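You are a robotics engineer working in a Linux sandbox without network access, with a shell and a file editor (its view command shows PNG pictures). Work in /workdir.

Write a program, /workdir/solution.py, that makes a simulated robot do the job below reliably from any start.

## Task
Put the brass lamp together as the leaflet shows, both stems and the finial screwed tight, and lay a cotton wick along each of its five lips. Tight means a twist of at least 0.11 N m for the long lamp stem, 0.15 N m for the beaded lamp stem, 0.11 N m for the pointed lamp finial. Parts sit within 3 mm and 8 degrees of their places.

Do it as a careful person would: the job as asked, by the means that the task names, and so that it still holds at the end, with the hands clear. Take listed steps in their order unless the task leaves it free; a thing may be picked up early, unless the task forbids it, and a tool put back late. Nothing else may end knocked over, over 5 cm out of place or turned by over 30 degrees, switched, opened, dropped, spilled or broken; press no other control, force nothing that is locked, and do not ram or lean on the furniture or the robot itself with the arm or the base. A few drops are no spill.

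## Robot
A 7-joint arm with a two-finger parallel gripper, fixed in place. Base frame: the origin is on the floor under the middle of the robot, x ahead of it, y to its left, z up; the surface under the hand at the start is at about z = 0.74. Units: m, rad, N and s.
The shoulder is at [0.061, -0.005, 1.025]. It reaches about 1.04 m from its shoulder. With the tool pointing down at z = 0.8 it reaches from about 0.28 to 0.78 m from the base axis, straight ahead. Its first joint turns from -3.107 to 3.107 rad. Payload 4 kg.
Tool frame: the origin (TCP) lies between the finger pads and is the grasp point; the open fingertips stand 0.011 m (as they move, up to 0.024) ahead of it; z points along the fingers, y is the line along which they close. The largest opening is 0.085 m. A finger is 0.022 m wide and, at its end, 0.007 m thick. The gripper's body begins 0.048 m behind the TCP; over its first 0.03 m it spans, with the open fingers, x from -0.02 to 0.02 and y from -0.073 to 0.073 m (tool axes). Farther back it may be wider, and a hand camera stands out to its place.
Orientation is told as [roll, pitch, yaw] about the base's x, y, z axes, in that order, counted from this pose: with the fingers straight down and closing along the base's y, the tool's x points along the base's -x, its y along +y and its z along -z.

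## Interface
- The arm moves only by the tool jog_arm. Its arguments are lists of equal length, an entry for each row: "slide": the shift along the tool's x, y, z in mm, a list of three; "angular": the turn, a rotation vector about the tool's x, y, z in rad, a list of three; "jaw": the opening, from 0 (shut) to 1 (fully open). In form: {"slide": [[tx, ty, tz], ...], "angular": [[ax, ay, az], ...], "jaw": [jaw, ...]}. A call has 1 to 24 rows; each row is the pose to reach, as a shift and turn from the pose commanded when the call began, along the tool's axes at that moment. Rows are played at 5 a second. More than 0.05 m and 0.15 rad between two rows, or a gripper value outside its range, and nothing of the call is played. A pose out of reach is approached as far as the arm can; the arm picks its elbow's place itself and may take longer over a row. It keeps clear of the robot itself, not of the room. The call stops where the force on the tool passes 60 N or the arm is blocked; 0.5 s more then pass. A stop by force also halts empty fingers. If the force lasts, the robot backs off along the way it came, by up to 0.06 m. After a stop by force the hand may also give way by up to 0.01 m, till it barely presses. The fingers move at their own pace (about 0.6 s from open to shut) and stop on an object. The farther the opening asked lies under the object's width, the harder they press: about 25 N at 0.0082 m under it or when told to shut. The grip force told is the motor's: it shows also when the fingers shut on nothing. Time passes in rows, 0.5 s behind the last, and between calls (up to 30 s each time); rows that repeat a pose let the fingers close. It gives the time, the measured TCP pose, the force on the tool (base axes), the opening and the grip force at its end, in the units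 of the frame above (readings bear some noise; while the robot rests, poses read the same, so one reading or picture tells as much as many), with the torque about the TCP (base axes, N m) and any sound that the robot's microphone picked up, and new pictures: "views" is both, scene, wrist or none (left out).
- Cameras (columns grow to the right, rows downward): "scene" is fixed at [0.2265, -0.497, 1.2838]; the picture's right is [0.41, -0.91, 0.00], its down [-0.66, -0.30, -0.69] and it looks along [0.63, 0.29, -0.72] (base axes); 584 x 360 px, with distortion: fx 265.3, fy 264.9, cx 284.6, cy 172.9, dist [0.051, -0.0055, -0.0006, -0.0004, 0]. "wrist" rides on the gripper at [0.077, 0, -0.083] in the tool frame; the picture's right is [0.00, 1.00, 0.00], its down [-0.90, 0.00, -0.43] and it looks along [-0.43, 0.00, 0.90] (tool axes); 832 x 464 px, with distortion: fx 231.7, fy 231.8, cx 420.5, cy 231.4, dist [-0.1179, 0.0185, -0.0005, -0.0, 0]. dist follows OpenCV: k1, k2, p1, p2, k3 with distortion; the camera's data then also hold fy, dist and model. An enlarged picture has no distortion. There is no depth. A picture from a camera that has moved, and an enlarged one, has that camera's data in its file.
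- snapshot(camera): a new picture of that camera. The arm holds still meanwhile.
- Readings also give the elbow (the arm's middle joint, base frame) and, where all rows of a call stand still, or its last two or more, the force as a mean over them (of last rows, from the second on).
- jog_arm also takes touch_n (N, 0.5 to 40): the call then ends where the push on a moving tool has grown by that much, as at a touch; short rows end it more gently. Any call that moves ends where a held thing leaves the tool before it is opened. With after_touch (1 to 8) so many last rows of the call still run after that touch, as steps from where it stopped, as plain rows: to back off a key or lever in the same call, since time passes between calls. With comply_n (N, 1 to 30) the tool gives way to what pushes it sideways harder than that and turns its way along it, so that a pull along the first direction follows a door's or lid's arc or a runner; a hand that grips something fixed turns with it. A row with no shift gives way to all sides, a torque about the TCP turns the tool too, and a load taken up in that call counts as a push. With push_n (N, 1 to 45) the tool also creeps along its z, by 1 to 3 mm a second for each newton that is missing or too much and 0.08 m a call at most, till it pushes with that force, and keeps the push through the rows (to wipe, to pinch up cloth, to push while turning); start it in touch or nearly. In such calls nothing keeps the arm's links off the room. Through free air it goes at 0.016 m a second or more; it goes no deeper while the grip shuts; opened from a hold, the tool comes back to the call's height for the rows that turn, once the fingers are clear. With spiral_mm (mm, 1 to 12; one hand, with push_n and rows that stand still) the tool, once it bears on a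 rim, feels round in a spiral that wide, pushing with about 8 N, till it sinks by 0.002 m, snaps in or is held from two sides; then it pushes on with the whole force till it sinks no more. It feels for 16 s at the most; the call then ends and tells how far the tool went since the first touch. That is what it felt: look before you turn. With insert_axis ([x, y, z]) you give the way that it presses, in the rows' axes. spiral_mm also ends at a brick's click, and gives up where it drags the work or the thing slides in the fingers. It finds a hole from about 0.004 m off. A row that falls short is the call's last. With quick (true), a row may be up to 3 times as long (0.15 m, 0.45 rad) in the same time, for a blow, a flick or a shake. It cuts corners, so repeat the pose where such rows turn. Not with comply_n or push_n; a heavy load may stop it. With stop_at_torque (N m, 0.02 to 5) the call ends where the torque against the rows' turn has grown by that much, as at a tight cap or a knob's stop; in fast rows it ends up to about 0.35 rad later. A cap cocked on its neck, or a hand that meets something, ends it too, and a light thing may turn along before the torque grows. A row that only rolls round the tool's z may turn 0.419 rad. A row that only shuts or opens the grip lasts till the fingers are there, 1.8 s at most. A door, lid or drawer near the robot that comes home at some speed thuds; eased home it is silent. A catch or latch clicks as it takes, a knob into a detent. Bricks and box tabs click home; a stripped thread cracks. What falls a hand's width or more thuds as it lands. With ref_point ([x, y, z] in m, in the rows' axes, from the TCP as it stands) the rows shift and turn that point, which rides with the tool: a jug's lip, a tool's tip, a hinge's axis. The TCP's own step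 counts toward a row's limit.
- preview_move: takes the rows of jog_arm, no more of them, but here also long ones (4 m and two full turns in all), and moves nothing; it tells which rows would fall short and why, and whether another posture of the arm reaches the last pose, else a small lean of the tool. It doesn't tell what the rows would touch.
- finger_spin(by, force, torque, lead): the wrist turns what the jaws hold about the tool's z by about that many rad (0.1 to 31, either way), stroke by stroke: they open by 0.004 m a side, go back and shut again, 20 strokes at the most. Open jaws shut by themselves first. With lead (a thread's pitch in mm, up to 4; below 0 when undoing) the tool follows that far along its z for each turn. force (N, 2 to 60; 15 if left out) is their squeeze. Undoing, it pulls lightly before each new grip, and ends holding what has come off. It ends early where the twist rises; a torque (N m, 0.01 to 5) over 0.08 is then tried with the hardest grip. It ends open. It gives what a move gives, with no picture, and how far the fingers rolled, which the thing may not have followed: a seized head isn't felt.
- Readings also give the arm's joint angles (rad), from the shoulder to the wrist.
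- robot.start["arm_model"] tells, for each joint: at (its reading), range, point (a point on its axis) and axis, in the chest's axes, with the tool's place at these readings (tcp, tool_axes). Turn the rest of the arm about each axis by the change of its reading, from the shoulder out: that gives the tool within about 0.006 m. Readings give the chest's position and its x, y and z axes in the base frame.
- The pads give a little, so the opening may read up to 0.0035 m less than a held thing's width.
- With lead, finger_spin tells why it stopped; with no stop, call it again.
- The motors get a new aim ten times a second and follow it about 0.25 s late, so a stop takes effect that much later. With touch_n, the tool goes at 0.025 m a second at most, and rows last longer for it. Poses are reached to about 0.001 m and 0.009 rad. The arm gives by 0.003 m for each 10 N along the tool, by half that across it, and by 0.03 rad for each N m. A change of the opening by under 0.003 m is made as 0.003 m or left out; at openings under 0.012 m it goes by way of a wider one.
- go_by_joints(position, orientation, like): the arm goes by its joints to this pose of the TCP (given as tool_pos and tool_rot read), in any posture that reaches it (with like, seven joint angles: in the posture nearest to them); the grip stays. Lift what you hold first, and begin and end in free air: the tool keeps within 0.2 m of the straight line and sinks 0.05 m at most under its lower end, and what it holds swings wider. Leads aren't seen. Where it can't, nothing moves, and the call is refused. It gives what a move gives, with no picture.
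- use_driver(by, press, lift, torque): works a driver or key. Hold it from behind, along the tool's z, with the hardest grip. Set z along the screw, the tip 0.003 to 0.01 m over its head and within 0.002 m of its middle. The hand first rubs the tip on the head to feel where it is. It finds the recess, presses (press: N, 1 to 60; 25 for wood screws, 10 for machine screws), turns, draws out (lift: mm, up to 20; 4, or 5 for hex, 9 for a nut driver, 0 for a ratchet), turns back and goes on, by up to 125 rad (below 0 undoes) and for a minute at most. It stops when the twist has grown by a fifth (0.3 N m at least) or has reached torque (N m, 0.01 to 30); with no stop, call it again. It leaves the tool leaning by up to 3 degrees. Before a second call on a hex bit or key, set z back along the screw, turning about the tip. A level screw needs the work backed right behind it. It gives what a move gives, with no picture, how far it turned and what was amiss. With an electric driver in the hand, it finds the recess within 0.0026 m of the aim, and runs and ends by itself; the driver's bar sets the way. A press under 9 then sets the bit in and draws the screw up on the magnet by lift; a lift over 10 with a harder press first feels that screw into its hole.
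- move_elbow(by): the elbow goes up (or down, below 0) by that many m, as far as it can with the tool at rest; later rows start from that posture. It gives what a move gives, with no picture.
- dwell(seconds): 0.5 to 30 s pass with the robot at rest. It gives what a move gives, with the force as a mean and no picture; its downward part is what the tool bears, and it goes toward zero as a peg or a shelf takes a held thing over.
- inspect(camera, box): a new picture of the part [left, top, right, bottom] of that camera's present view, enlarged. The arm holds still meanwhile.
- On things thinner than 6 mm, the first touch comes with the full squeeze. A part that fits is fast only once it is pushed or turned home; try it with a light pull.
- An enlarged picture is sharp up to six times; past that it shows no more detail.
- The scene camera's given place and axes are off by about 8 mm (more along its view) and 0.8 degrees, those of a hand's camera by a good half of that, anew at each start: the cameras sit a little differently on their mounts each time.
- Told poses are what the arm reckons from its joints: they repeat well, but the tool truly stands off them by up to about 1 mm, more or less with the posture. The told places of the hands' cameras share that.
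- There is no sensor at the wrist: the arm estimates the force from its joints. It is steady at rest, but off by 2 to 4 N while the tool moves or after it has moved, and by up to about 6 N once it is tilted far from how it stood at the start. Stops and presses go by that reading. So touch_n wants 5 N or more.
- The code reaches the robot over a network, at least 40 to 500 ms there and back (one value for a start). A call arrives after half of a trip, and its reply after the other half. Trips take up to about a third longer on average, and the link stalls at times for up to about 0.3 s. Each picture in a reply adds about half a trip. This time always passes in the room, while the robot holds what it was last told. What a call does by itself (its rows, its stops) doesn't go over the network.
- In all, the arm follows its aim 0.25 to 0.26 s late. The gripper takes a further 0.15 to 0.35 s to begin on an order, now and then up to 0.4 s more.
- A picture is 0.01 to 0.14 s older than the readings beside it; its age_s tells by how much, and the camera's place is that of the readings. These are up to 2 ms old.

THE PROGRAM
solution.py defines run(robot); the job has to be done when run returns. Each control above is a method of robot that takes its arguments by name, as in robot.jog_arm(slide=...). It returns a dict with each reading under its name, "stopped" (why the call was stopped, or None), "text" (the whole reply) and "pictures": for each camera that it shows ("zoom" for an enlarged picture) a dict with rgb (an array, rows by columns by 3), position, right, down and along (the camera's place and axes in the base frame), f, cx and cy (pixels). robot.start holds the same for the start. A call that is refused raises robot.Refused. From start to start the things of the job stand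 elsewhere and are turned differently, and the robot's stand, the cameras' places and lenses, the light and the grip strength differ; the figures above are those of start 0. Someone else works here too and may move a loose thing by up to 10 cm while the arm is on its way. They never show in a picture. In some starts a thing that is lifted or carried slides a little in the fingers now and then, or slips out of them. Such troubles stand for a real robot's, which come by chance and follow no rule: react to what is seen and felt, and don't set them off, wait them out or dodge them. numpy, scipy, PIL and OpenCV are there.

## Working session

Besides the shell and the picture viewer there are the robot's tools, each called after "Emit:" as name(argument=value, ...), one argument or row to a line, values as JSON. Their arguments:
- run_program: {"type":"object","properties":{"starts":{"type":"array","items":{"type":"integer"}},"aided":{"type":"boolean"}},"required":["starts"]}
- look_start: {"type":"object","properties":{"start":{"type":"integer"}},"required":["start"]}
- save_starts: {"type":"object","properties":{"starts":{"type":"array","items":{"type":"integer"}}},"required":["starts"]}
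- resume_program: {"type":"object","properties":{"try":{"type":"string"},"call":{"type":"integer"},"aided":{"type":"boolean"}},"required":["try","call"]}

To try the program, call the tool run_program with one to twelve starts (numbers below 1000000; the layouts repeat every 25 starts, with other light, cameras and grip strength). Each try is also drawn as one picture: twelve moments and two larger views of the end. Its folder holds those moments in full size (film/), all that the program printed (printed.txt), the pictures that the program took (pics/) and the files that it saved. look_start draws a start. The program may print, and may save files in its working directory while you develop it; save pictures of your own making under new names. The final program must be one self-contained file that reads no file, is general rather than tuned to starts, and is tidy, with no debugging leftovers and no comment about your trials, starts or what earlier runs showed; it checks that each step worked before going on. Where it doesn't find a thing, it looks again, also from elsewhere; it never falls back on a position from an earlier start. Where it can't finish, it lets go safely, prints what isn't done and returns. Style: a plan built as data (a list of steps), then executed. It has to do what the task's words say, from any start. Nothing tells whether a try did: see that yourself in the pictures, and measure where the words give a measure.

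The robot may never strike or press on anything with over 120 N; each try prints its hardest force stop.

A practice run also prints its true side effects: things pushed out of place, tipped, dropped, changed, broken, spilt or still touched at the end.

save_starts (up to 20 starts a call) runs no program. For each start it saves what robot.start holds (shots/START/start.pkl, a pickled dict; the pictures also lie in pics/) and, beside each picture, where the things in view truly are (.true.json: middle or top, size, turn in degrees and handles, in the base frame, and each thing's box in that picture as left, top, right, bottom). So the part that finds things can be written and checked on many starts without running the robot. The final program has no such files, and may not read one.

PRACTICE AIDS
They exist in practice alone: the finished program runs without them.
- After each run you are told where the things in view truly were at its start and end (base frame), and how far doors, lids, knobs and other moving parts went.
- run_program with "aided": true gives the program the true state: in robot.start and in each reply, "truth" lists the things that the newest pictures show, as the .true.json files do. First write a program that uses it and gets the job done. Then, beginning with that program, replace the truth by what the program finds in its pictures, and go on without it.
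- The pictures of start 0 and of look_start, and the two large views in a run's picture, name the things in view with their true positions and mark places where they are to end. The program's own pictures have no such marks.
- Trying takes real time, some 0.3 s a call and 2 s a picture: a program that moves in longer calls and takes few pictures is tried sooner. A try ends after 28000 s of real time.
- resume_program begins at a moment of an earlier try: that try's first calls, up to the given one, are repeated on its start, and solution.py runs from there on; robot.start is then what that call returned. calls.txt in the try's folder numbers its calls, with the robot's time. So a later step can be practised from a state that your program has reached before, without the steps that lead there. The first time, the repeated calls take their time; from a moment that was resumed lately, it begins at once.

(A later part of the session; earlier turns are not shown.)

```bash
cd /workdir; cat dev/p1_vision.py dev/p1b_parts.py
```

```text
import copy
import itertools
from collections import namedtuple

import cv2
import numpy as np
from scipy.ndimage import gaussian_filter1d
from scipy.spatial import ConvexHull, cKDTree
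from scipy.spatial.transform import Rotation

MM = 0.001
UP = np.array([0.0, 0.0, 1.0])
TABLE = 0.74
FINGERS_DOWN = np.diag([-1.0, 1.0, -1.0])


# ---------------------------------------------------------------- geometry

def turn(vector):
    return cv2.Rodrigues(np.asarray(vector, float))[0]


def turn_vector(matrix):
    return Rotation.from_matrix(matrix).as_rotvec()


def unit(v):
    return v / np.maximum(np.linalg.norm(v, axis=-1, keepdims=True), 1e-12)


def turn_onto(a, b):
    """The smallest rotation that takes direction a to direction b."""
    cross = np.cross(a, b)
    if np.linalg.norm(cross) < 1e-9 and a @ b < 0:
        return turn(np.pi * unit(np.cross(a, [0.6, 0.8, 0.0])))
    return turn(unit(cross) * np.arctan2(np.linalg.norm(cross), a @ b))


def wrap(angle, period=2 * np.pi):
    return (angle + period / 2) % period - period / 2


def heading(angle):
    return np.array([np.cos(angle), np.sin(angle), 0.0])


def flat(v):
    return np.array([v[0], v[1], 0.0])


class Pose:
    def __init__(self, p, R=None):
        self.p = np.array(p, float)
        self.R = np.eye(3) if R is None else np.array(R, float)

    def __matmul__(self, other):
        return Pose(self.p + self.R @ other.p, self.R @ other.R)

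    def inverse(self):
        return Pose(-self.R.T @ self.p, self.R.T)

    def apply(self, points):
        return np.asarray(points) @ self.R.T + self.p

    def shifted(self, shift):
        return Pose(self.p + shift, self.R)

    @property
    def axis(self):
        return self.R[:, 2]

    @property
    def tilt(self):
        return np.arccos(np.clip(self.R[2, 2], -1, 1))

    @property
    def yaw(self):
        return np.arctan2(self.R[1, 0], self.R[0, 0])


def finger_reach(width):
    """How far the fingertips stand ahead of the TCP at this opening."""
    link = 57.15 * MM
    return 24 * MM - link + np.sqrt(link ** 2 - (width / 2 - 6 * MM) ** 2)


# ---------------------------------------------------------------- shapes

class Turned:
    """A turned body: (radius, height) in mm from its underside outward and up, with its sharp creases."""
    CELL = 0.2 * MM
    period = 0.0

    def __init__(self, profile, creases=(), colour='brass'):
        self.profile = np.array(profile, float) * MM
        self.creases, self.colour = set(creases), colour
        self.radius, self.height = self.profile.max(0)
        solid = np.zeros((int(self.height / self.CELL) + 3, int(self.radius / self.CELL) + 3), np.uint8)
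        cv2.fillPoly(solid, [np.round(self.profile / self.CELL).astype(np.int32)], 1)
        self.solid = cv2.erode(solid, np.ones((5, 5), np.uint8))
        self.middle = UP * self.CELL * np.average(np.arange(len(solid)), weights=solid @ np.arange(solid.shape[1]))
        a = np.linspace(0, 2 * np.pi, 20, endpoint=False)
        rings = [np.c_[r * np.cos(a), r * np.sin(a), np.full(len(a), z)] for r, z in self.profile]
        self.patches = [np.vstack(pair) for pair in zip(rings, rings[1:])]

    def stances(self):
        """The poses in which the body can rest on the plane z = 0, with its middle over the origin."""
        section = np.vstack([self.profile, self.profile * [-1, 1]])
        hull = ConvexHull(section)
        for (a, b), (out, up, level) in zip(section[hull.simplices], hull.equations):
            share = (self.middle[::2] - a) @ (b - a) / ((b - a) @ (b - a))
            if out > -1e-6 and up < 0.9 and 0 < share < 1 and np.linalg.norm(b - a) > 6 * MM:
                R = turn_onto(np.array([out, 0, up]), -UP)
                pose = Pose(-flat(R @ self.middle) - level * UP, R)
                count = 1 if abs(out) < 1e-6 else 24
                yield from (Pose([0, 0, 0], turn(UP * 2 * np.pi * k / count)) @ pose for k in range(count))

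    def hides(self, points, eye):
        """Which points (body frame) the body covers from the eye."""
        ray = unit(eye - points)
        steps = np.arange(1 * MM, np.hypot(2 * self.radius, self.height), 1 * MM)
        nearest = -np.sum((points - [0, 0, self.height / 2]) * ray, 1)
        begin = np.maximum(nearest - np.hypot(self.radius, self.height / 2), 0)
        q = points[:, None] + ray[:, None] * (begin[:, None] + steps)[..., None]
        i = np.round(q[..., 2] / self.CELL).astype(int)
        j = np.round(np.hypot(q[..., 0], q[..., 1]) / self.CELL).astype(int)
        within = (i >= 0) & (i < self.solid.shape[0]) & (j < self.solid.shape[1])
        return (self.solid[i * within, j * within] * within).any(1)

    def contour(self, eye):
        """Points and tangents (body frame) of the edges that show from the eye."""
        rz, reach, side = self.profile, np.hypot(eye[0], eye[1]), np.arctan2(eye[1], eye[0])
        along = np.diff(rz, axis=0)
        normal = unit(np.c_[along[:, 1], -along[:, 0]])
        points, tangents = [], []

        def facing(k, angles):
            return normal[k, 0] * (reach * np.cos(angles - side) - rz[k, 0]) + normal[k, 1] * (eye[2] - rz[k, 1]) > 0

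        for k in range(1, len(rz) - 1):
            r, z = rz[k]
            if r < 2.5 * MM or along[k - 1, 0] * along[k, 1] - along[k - 1, 1] * along[k, 0] <= 0:
                continue
            angles = np.linspace(0, 2 * np.pi, int(16 + r / (0.45 * MM)), endpoint=False)
            below, above = facing(k - 1, angles), facing(k, angles)
            a = angles[below | above if k in self.creases else below != above]
            points.append(np.c_[r * np.cos(a), r * np.sin(a), np.full(len(a), z)])
            tangents.append(np.c_[-np.sin(a), np.cos(a), np.zeros(len(a))])
        for k in range(len(along)):
            count = int(np.linalg.norm(along[k]) / (1.8 * MM))
            if count == 0 or normal[k, 0] < 0.1:
                continue
            cosine = (normal[k, 0] * rz[k, 0] - normal[k, 1] * (eye[2] - rz[k, 1])) / (normal[k, 0] * reach + 1e-12)
            if abs(cosine) > 0.98:
                continue
            r, z = (rz[k] + along[k] * (np.arange(count)[:, None] + 0.5) / count).T
            for a in side + np.arccos(cosine) * np.array([-1, 1]):
                points.append(np.c_[r * np.cos(a), r * np.sin(a), z])
                tangents.append(np.tile(unit(along[k, 0] * heading(a) + along[k, 1] * UP), (count, 1)))
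        points, tangents = np.vstack(points), np.vstack(tangents)
        shown = ~self.hides(points, eye)
        return points[shown], tangents[shown]


class Star:
    """A lipped bowl round a turned hub; its rim is (degrees from a lip, radius, height) in mm, a lip along x."""
    colour = 'brass'
    period = 2 * np.pi / 5

    def __init__(self, rim, hub):
        self.table, self.hub = np.array(rim, float).T * [[np.pi / 180], [MM], [MM]], hub
        self.rim = self.rim_at(np.linspace(0, 2 * np.pi, 240, endpoint=False))
        self.radius, self.height, self.middle = self.table[1].max(), hub.height, hub.middle
        corners = self.rim[::4]
        self.patches = hub.patches + [np.array([[0, 0, 0], a, b]) for a, b in zip(corners, np.roll(corners, 1, 0))]

    def rim_at(self, angles):
        r, z = (np.interp(np.abs(wrap(angles, self.period)), self.table[0], row) for row in self.table[1:])
        return np.c_[r * np.cos(angles), r * np.sin(angles), z]

    def stances(self):
        return (Pose([0, 0, 0], turn(UP * self.period * k / 12)) for k in range(12))

    def hides(self, points, eye):
        rise = eye[2] - points[:, 2]
        share = (self.rim[:, 2].mean() - points[:, 2]) / np.where(np.abs(rise) < 1e-6, 1e-6, rise)
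        x, y, _ = (points + (eye - points) * share[:, None]).T
        covered = np.hypot(x, y) < np.hypot(*self.rim_at(np.arctan2(y, x)).T[:2]) + 2 * MM
        return self.hub.hides(points, eye) | (covered & (share > 0) & (share < 1) & ((points[:, 2] < 1 * MM) | (rise < 0)))

    def contour(self, eye):
        points, tangents = self.hub.contour(eye)
        shown, clear = ~self.hides(points, eye), ~self.hub.hides(self.rim, eye)
        along = unit(np.roll(self.rim, -1, 0) - np.roll(self.rim, 1, 0))
        return np.vstack([points[shown], self.rim[clear]]), np.vstack([tangents[shown], along[clear]])


class Stack:
    """Shapes, each at its pose, that stand as one thing."""
    colour = 'brass'

    def __init__(self, members):
        self.members = list(members)
        self.period = max(shape.period for shape, _ in self.members)
        self.patches = [pose.apply(patch) for shape, pose in self.members for patch in shape.patches]
        self.radius = max(shape.radius for shape, _ in self.members)
        self.height = np.vstack(self.patches)[:, 2].max()
        self.middle = UP * self.height / 2

    def stances(self):
        count = 12 if self.period else 1
        return (Pose([0, 0, 0], turn(UP * self.period * k / count)) for k in range(count))

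    def hides(self, points, eye):
        return screened(points, eye, self.members)

    def contour(self, eye):
        points, tangents = [], []
        for k, (shape, pose) in enumerate(self.members):
            p, t = shape.contour(pose.inverse().apply(eye))
            shown = ~screened(pose.apply(p), eye, self.members[:k] + self.members[k + 1:])
            points.append(pose.apply(p[shown]))
            tangents.append(t[shown] @ pose.R.T)
        return np.vstack(points), np.vstack(tangents)


def screened(points, eye, screens):
    """Which points are covered from the eye by any of the (shape, pose) screens."""
    covered = np.zeros(len(points), bool)
    for shape, pose in screens:
        back = pose.inverse()
        covered |= shape.hides(back.apply(points), back.apply(eye))
    return covered


# ---------------------------------------------------------------- pictures

class View:
    """A picture with its camera; hand and width tell where the fingers are, grey what the colour cast is."""

    def __init__(self, picture, hand=None, width=0.085, grey=(1, 1, 1)):
        u, _, vt = np.linalg.svd(np.c_[picture['right'], picture['down'], picture['along']])
        self.camera = self.told = Pose(picture['position'], u @ vt)
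        self.hand, self.width = hand, width
        self.distance = max(self.camera.p[2] - TABLE, 0.1)
        self.focal = np.array([picture['f'], picture.get('fy', picture['f'])])
        self.centre = np.array([picture['cx'], picture['cy']])
        self.dist = np.array(picture.get('dist', np.zeros(5)), float)
        self.rgb = picture['rgb']
        self.size = np.array(self.rgb.shape[1::-1])
        self.colours = cv2.GaussianBlur((self.rgb / np.array(grey)).astype(np.float32), (0, 0), 0.7)
        self.maps = {}
        r, g, b = cv2.split(self.colours)
        self.channels = cv2.merge([0.2 * (r + g + b), g - b, r - g])
        self.grain = 1.0 + np.median(np.linalg.norm(self.channels[::4, 1::4] - self.channels[::4, ::4][:, :len(self.channels[0, 1::4])], axis=2))

    def project(self, points):
        q = (np.asarray(points) - self.camera.p) @ self.camera.R
        depth = np.maximum(q[..., 2], 1e-3)
        x, y = q[..., 0] / depth, q[..., 1] / depth
        k1, k2, p1, p2, _ = self.dist
        r2 = np.minimum(x * x + y * y, 9.0)
        gain = 1 + k1 * r2 + k2 * r2 * r2
        return np.stack([x * gain + 2 * p1 * x * y + p2 * (r2 + 2 * x * x),
                         y * gain + p1 * (r2 + 2 * y * y) + 2 * p2 * x * y], -1) * self.focal + self.centre

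    def on_plane(self, pixels, z):
        """Where the pixels' rays meet the level z."""
        K = np.array([[self.focal[0], 0, self.centre[0]], [0, self.focal[1], self.centre[1]], [0, 0, 1]])
        xy = cv2.undistortPointsIter(np.asarray(pixels, float).reshape(-1, 1, 2), K, self.dist, None, None, (3, 30, 1e-6))
        rays = np.c_[xy[:, 0], np.ones(len(xy))] @ self.camera.R.T
        return self.camera.p + rays * (z - self.camera.p[2]) / np.minimum(rays[:, 2:], -1e-3)

    def scale(self, point):
        """Pixels per metre near the point."""
        return self.focal[0] / np.linalg.norm(point - self.camera.p)

    def shows(self, points, margin=4):
        """Which points lie in the picture and are not behind the gripper."""
        pixels = self.project(points)
        shown = np.all((pixels > margin) & (pixels < self.size - margin), axis=-1)
        shown &= (points - self.camera.p) @ self.camera.axis > 0.02
        if self.hand is not None:
            to_hand = self.hand.inverse()
            q, eye, tip = to_hand.apply(points), to_hand.apply(self.camera.p), finger_reach(self.width)
            for x in (12 * MM, 0.0, -12 * MM):
                share = (eye[0] - x) / np.maximum(eye[0] - q[:, 0], 1e-6)
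                _, y, z = (eye + (q - eye) * share[:, None]).T
                beyond = np.abs(y) - self.width / 2
                finger = (z < tip + 1.5 * MM) & (beyond > -0.4 * MM) & (beyond < 9 * MM + 0.9 * (tip - z))
                gap = np.interp(z, [-50 * MM, tip - 42 * MM], [5 * MM, self.width / 2 + 2 * MM])
                knuckle = (z < tip - 42 * MM) & (np.abs(y) > gap) & (np.abs(y) < 0.08)
                shown &= ~((share < 1) & (finger | knuckle))
        return shown

    def likeness(self, colour):
        """How much each pixel looks like brass or like a strip of cotton, from 0 to 1."""
        if colour not in self.maps:
            r, g, b = cv2.split(self.colours)
            yellow = (g - b) / (g + 10)
            if colour == 'brass':
                hue = (g - b) / (np.maximum(r - b, 0) + 10)
                glare = 0.6 * (np.minimum(r, g) > 240)
                like = np.maximum.reduce([(yellow - 0.3) / 0.2, (hue - 0.55) / 0.15 * (yellow > 0.15), glare])
            else:
                pale = np.minimum(r, b)
                size = min(5 + 2 * int(12 * MM * self.focal[0] / self.distance), 151)
                ground = cv2.medianBlur(np.minimum(pale, 255).astype(np.uint8), size)
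                like = np.minimum(((pale - ground) / (pale + 25) - 0.08) / 0.12, (0.33 - np.abs(r - b) / (r + 10)) / 0.12)
            self.maps[colour] = np.clip(like, 0, 1).astype(np.float32)
        return self.maps[colour]

    def slopes(self, pixels, normals, span, colour):
        """Strength of the colour change across each edge point, every half pixel within the span."""
        channels = self.channels if colour == 'brass' else np.float32(25 * self.grain) * self.likeness(colour)
        steps = np.arange(-span - 1, span + 1.01, 0.5)
        sideways = np.c_[-normals[:, 1], normals[:, 0]]
        total = 0
        for aside in (-1.5, 0.0, 1.5):
            q = (pixels[:, None] + sideways[:, None] * aside + normals[:, None] * steps[:, None]).astype(np.float32)
            total = total + np.atleast_3d(cv2.remap(channels, q, None, cv2.INTER_LINEAR, borderMode=cv2.BORDER_REPLICATE))
        return steps[1:-1], np.linalg.norm(total[:, 2:] - total[:, :-2], axis=2) / 3

    def edges(self, pixels, normals, span, colour='brass'):
        """For each point the distance along its normal to the likeliest edge, and a weight from 0 to 1."""
        steps, slope = self.slopes(pixels, normals, span, colour)
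        inner = slope[:, 1:-1]
        peaks = (inner >= slope[:, 2:]) & (inner > slope[:, :-2])
        merit = np.sqrt(inner) * np.exp(-0.5 * (steps[1:-1] / (0.6 * span)) ** 2) * peaks
        best, rows = merit.argmax(1) + 1, np.arange(len(pixels))
        before, at, after = slope[rows, best - 1], slope[rows, best], slope[rows, best + 1]
        offset = steps[best] + np.clip(0.25 * (before - after) / np.minimum(before - 2 * at + after, -1e-6), -0.5, 0.5)
        return offset, np.clip(at / self.grain - 1, 0, 2) / 2 * peaks.any(1)


# ---------------------------------------------------------------- fitting shapes to pictures

def outline(view, shape, pose, screens=()):
    """The shape's edge points (body frame) that the view can show, with their pixels and normals."""
    points, tangents = shape.contour(pose.inverse().apply(view.camera.p))
    world = pose.apply(points)
    shown = view.shows(world) & ~screened(world, view.camera.p, screens)
    points, tangents = points[shown], tangents[shown]
    pixels = view.project(pose.apply(points))
    along = unit(view.project(pose.apply(points + 0.2 * MM * tangents)) - pixels)
    return points, pixels, np.c_[along[:, 1], -along[:, 0]]


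def nudged(pose, change, pivot):
    """The pose shifted by change[:3] and turned by change[3:] about its pivot (body frame)."""
    R = turn(change[3:]) @ pose.R
    return Pose(pose.apply(pivot) + change[:3] - R @ pivot, R)


def solve_step(slopes, misses, weights, offset, spread, softness):
    """A robust Gauss-Newton step; offset is the way gone from the prior, spread its standard deviation."""
    step, prior = np.zeros(len(spread)), 1 / np.maximum(spread, 1e-7) ** 2
    for _ in range(5):
        w = weights / (1 + ((misses - slopes @ step) / softness) ** 2) ** 2 / (4 + softness ** 2)
        step = np.linalg.solve(slopes.T @ (slopes * w[:, None]) + np.diag(prior), slopes.T @ (w * misses) - prior * offset)
    return step


Fit = namedtuple('Fit', 'pose quality count')
FAIR, SURE = 0.5, 0.75


def fit(views, shape, pose, spread, search=2 * MM, screens=(), pivot=None, axes=np.eye(3)):
    """Draws the shape's edges onto those of the views. Quality is the share of them that is found there.

    Spread tells how far the pose may shift along the axes and turn about them, round the pivot."""
    pivot = shape.middle if pivot is None else pivot
    spread, change, basis = np.array(spread, float), np.zeros(6), np.kron(np.eye(2), axes)
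    scale = views[0].scale(pose.p)
    finest = max(1.5, (0.35 * MM if shape.colour == 'brass' else 1.2 * MM) * scale)
    widest = max(finest, search * scale)
    for span in [widest] + [s for s in widest * 0.6 ** np.arange(8) if s > finest] + [finest] * 2:
        slopes, misses, weights = [], [], []
        now = nudged(pose, basis @ change, pivot)
        for view in views:
            points, pixels, normals = outline(view, shape, now, screens)
            if len(points) < 8:
                continue
            miss, weight = view.edges(pixels, normals, span, shape.colour)
            moved = [view.project(nudged(pose, basis @ (change + 1e-5 * e), pivot).apply(points)) for e in np.eye(6)]
            slopes.append(np.array([np.sum((m - pixels) * normals, 1) for m in moved]).T / 1e-5)
            misses.append(miss)
            weights.append(weight)
        if not slopes:
            return Fit(pose, 0.0, 0)
        slopes, misses, weights = np.vstack(slopes), np.concatenate(misses), np.concatenate(weights)
        step = solve_step(slopes, misses, weights, change, spread, span / 2)
        change += step
    found = weights * (np.abs(misses - slopes @ step) < 0.5 * finest)
    return Fit(nudged(pose, basis @ change, pivot), found.sum() / max(len(found), 40), len(found))


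def best_of(fits, enough=SURE):
    """The best of the fits, which are worked out only until one is plainly right."""
    best = None
    for one in fits:
        best = one if best is None or one.quality > best.quality else best
        if best.quality > enough:
            break
    return best


def calibrate(views, shape, pose, mount):
    """The camera's true place on its mount, from views of one upright thing, and that thing's fit in each."""
    spread = np.array([10 * MM] * 3 + [0.02] * 3 + [20 * MM] * 3)
    change = np.zeros(9)

    def state(c):
        return mount @ Pose(c[:3], turn(c[3:6])), pose.shifted(c[6:])

    seen = []
    for view, own in views:
        points, pixels, normals = outline(view, shape, own)
        miss, weight = view.edges(pixels, normals, 2.0)
        seen.append((copy.copy(view), points @ own.R.T, pixels + normals * miss[:, None], normals, weight))

    def misses(c):
        trial_mount, trial_pose = state(c)
        out = []
        for view, points, pixels, normals, _ in seen:
            view.camera = view.told @ trial_mount
            out.append(np.sum((pixels - view.project(points + trial_pose.p)) * normals, 1))
        return np.concatenate(out)

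    weights = np.concatenate([s[4] for s in seen])
    for softness in (30, 10, 3, 1.5, 1, 1):
        miss = misses(change)
        slopes = np.array([miss - misses(change + 1e-5 * e) for e in np.eye(9)]).T / 1e-5
        change += solve_step(slopes, miss, weights, change, spread, softness)
    return state(change)


def silhouette(view, shape, pose, zoom, margin):
    """The shape's filled picture at that zoom, and the view's pixel at its corner."""
    polygons = [view.project(pose.apply(patch)) * zoom for patch in shape.patches]
    corner = np.floor(np.vstack(polygons).min(0)) - margin
    size = np.minimum(np.vstack(polygons).max(0) - corner + margin + 2, 900).astype(int)
    mask = np.zeros(size[::-1], np.uint8)
    for polygon in polygons:
        cv2.fillConvexPoly(mask, cv2.convexHull(np.round((polygon - corner) * 16).astype(np.int32)), 1, cv2.LINE_8, 4)
    return mask, corner


def overlap(view, shape, pose, reach):
    """Slides the shape's silhouette over the picture's colours; gives the best score (1 at most) and pose."""
    middle = pose.apply(shape.middle)
    zoom = min(2.0, np.clip(45 / shape.radius, 700, 1800) / view.scale(middle))
    band, slack = (int(np.ceil(d * zoom * view.scale(middle))) for d in (4 * MM, reach))
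    inside, corner = silhouette(view, shape, pose, zoom, band)
    around = cv2.dilate(inside, cv2.getStructuringElement(cv2.MORPH_ELLIPSE, (2 * band + 1,) * 2)) - inside
    template = (inside / max(inside.sum(), 1) - around / max(around.sum(), 1)).astype(np.float32)
    size = tuple(int(n) + 2 * slack for n in inside.shape[::-1])
    region = cv2.warpAffine(view.likeness(shape.colour), np.c_[np.eye(2) * zoom, slack - corner], size, borderValue=0.4)
    _, score, _, best = cv2.minMaxLoc(cv2.matchTemplate(region, template, cv2.TM_CCORR))
    moved = view.on_plane(view.project(middle) + (np.array(best) - slack) / zoom, middle[2])[0]
    return score, pose.shifted(moved - middle)


def blobs(view, colour):
    """Boxes (corner pixels) round the patches of that colour that are of a size with the lamp's parts."""
    mask = (view.likeness(colour) > 0.5).astype(np.uint8)
    if colour == 'brass':
        mask = cv2.morphologyEx(cv2.morphologyEx(mask, cv2.MORPH_CLOSE, np.ones((3, 3))), cv2.MORPH_OPEN, np.ones((3, 3)))
    count, labels = cv2.connectedComponents(mask)
    for label in np.flatnonzero(np.bincount(labels.ravel(), minlength=count)[1:] >= 15) + 1:
        pixels = np.argwhere(labels == label)[:, ::-1]
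        points = view.on_plane(pixels[::1 + len(pixels) // 300], TABLE + 15 * MM)
        width, length = sorted(cv2.minAreaRect(points[:, :2].astype(np.float32))[1])
        sized = 15 * MM < width and length < 0.4 if colour == 'brass' else width < 14 * MM and 30 * MM < length < 60 * MM
        if sized and view.shows(points).mean() > 0.6:
            yield points


def levelled(views, shape, found, screens=()):
    """The fit made plumb, if it nearly is and the pictures bear that out."""
    if found.pose.tilt > 0.05:
        return found
    start = nudged(found.pose, np.r_[0, 0, 0, turn_vector(turn_onto(found.pose.axis, UP))], shape.middle)
    plumb = fit(views, shape, start, [4 * MM] * 3 + [0, 0, 0.2], 1 * MM, screens)
    return plumb if plumb.quality > found.quality - 0.08 else found


def locate(view, shape, pose, reach, screens=()):
    """The fit of a thing that rests somewhere within reach of the pose, level or askew."""
    def starts():
        slid = overlap(view, shape, overlap(view, shape, pose, reach)[1], 3 * MM)[1]
        yield from (slid, pose)
        for rise in (4 * MM, -4 * MM):
            yield overlap(view, shape, slid.shifted(rise * UP), 8 * MM)[1]
        if shape.radius > shape.height:
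            for angle in np.arange(8) * np.pi / 4:
                yield overlap(view, shape, nudged(slid, np.r_[4 * MM * UP, 0.25 * heading(angle)], shape.middle), 6 * MM)[1]

    return levelled([view], shape, best_of(fit([view], shape, start, [4 * MM] * 3 + [0.1, 0.1, 0.2], 2.5 * MM, screens)
                                           for start in starts()), screens)


def guesses(view, shape, points):
    """The shape's likeliest stances on the patch of colour at these points, with their scores, best first."""
    pixel, reach = view.project(points.mean(0)), np.ptp(points, axis=0).max() / 2 + 5 * MM
    best = {}
    for stance in shape.stances():
        pose = stance.shifted(view.on_plane(pixel, TABLE + 5 * MM + stance.apply(shape.middle)[2])[0])
        pose.p[2] = TABLE + stance.p[2] + (15 * MM if shape.colour == 'cotton' else 4 * MM)
        score, pose = overlap(view, shape, pose, min(reach, 0.08))
        kind = round(stance.tilt, 2)
        best[kind] = max(best.get(kind, (-1, None)), (score, pose), key=lambda guess: guess[0])
    return sorted((overlap(view, shape, pose, 4 * MM) for _, pose in best.values()), key=lambda guess: -guess[0])


def twist(view, shape, pose):
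    """How plainly the cord's strands show along it: the share of its shading that repeats at their spacing."""
    along = np.arange(3 * MM, shape.height - 3 * MM, 0.4 * MM)
    pixels = view.project(pose.apply(along[:, None] * UP)).astype(np.float32)
    shade = np.log(cv2.remap(view.colours, pixels[None], None, cv2.INTER_LINEAR)[0].sum(1) + 20)
    shade -= gaussian_filter1d(shade, 6)
    waves = np.exp(2j * np.pi * along / (np.arange(5.5, 7.0, 0.1)[:, None] * MM))
    return 2 * np.max(np.abs(waves @ shade / len(along))) ** 2 / (shade.var() + 0.01 ** 2)


def believed(view, shape, found):
    return found.quality > FAIR and (shape.colour == 'brass' or twist(view, shape, found.pose) > 0.28)


# ---------------------------------------------------------------- the lamp

FOOT = Turned([(0, 0), (63.6, 0), (63.7, 5.4), (57.9, 7.3), (56.7, 11.2), (40, 19), (24, 27), (17.5, 35), (19.6, 36.3),
               (19.6, 42), (3.9, 42), (3.9, 48.5), (2.9, 49.6), (0, 49.6)], [9])
LONG_STEM = Turned([(0, 0), (16.9, 0), (16.9, 10.7), (11, 14.4), (14.9, 24), (14.9, 40), (9.8, 55.5), (14.9, 60),
                    (14.9, 67.8), (3.9, 68), (3.9, 90.2), (3, 91.5), (0, 91.5)], [2, 8])
RING = Turned([(4.5, 0), (14, 0), (26.1, 2), (28, 4), (28, 12), (26.1, 14), (12, 16), (4.5, 16), (4.5, 0)], [4, 7])
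BEADED_STEM = Turned([(0, 0), (14.9, 0), (14.9, 10.8), (10, 14.5), (13.1, 18.6), (9, 23.5), (13.1, 28.7), (9, 34),
                      (13.1, 38.9), (9, 44), (13.9, 48.8), (13.9, 55.8), (3.9, 56), (3.9, 106.2), (3, 107.5),
                      (0, 107.5)], [2, 11])
DISH = Turned([(4.5, 0), (25, 0), (36, 3), (40.1, 8.9), (34, 5), (11.5, 3), (11.5, 18), (4.5, 18), (4.5, 0)], [6, 7])
BOWL = Star([(0, 62.1, 13.5), (2, 61.9, 13.5), (3, 61.7, 13.7), (4, 60.6, 14.3), (5, 59.3, 15.1), (6, 58.1, 15.9),
             (8, 55.6, 16.9), (10, 52.9, 16.9), (12, 50.5, 17), (15, 47.5, 17.2), (18, 45.9, 17.2), (22, 44.2, 17.1),
             (26, 42.8, 17.1), (31, 42, 17.2), (36, 41.6, 17.2)],
            Turned([(4.5, 0), (11.5, 0), (11.5, 6), (11.5, 26), (4.5, 26), (4.5, 0)], [3, 4]))
FINIAL = Turned([(0, 0), (12.9, 0), (12.9, 10.8), (8.2, 14.3), (13.4, 22), (13.4, 31), (6.6, 43.9), (8, 48.2),
                 (3.9, 54), (0.9, 66), (0, 66)], [2])
WICK = Turned([(0, 0), (2.6, 0), (2.6, 47), (0, 47)], [], 'cotton')
```

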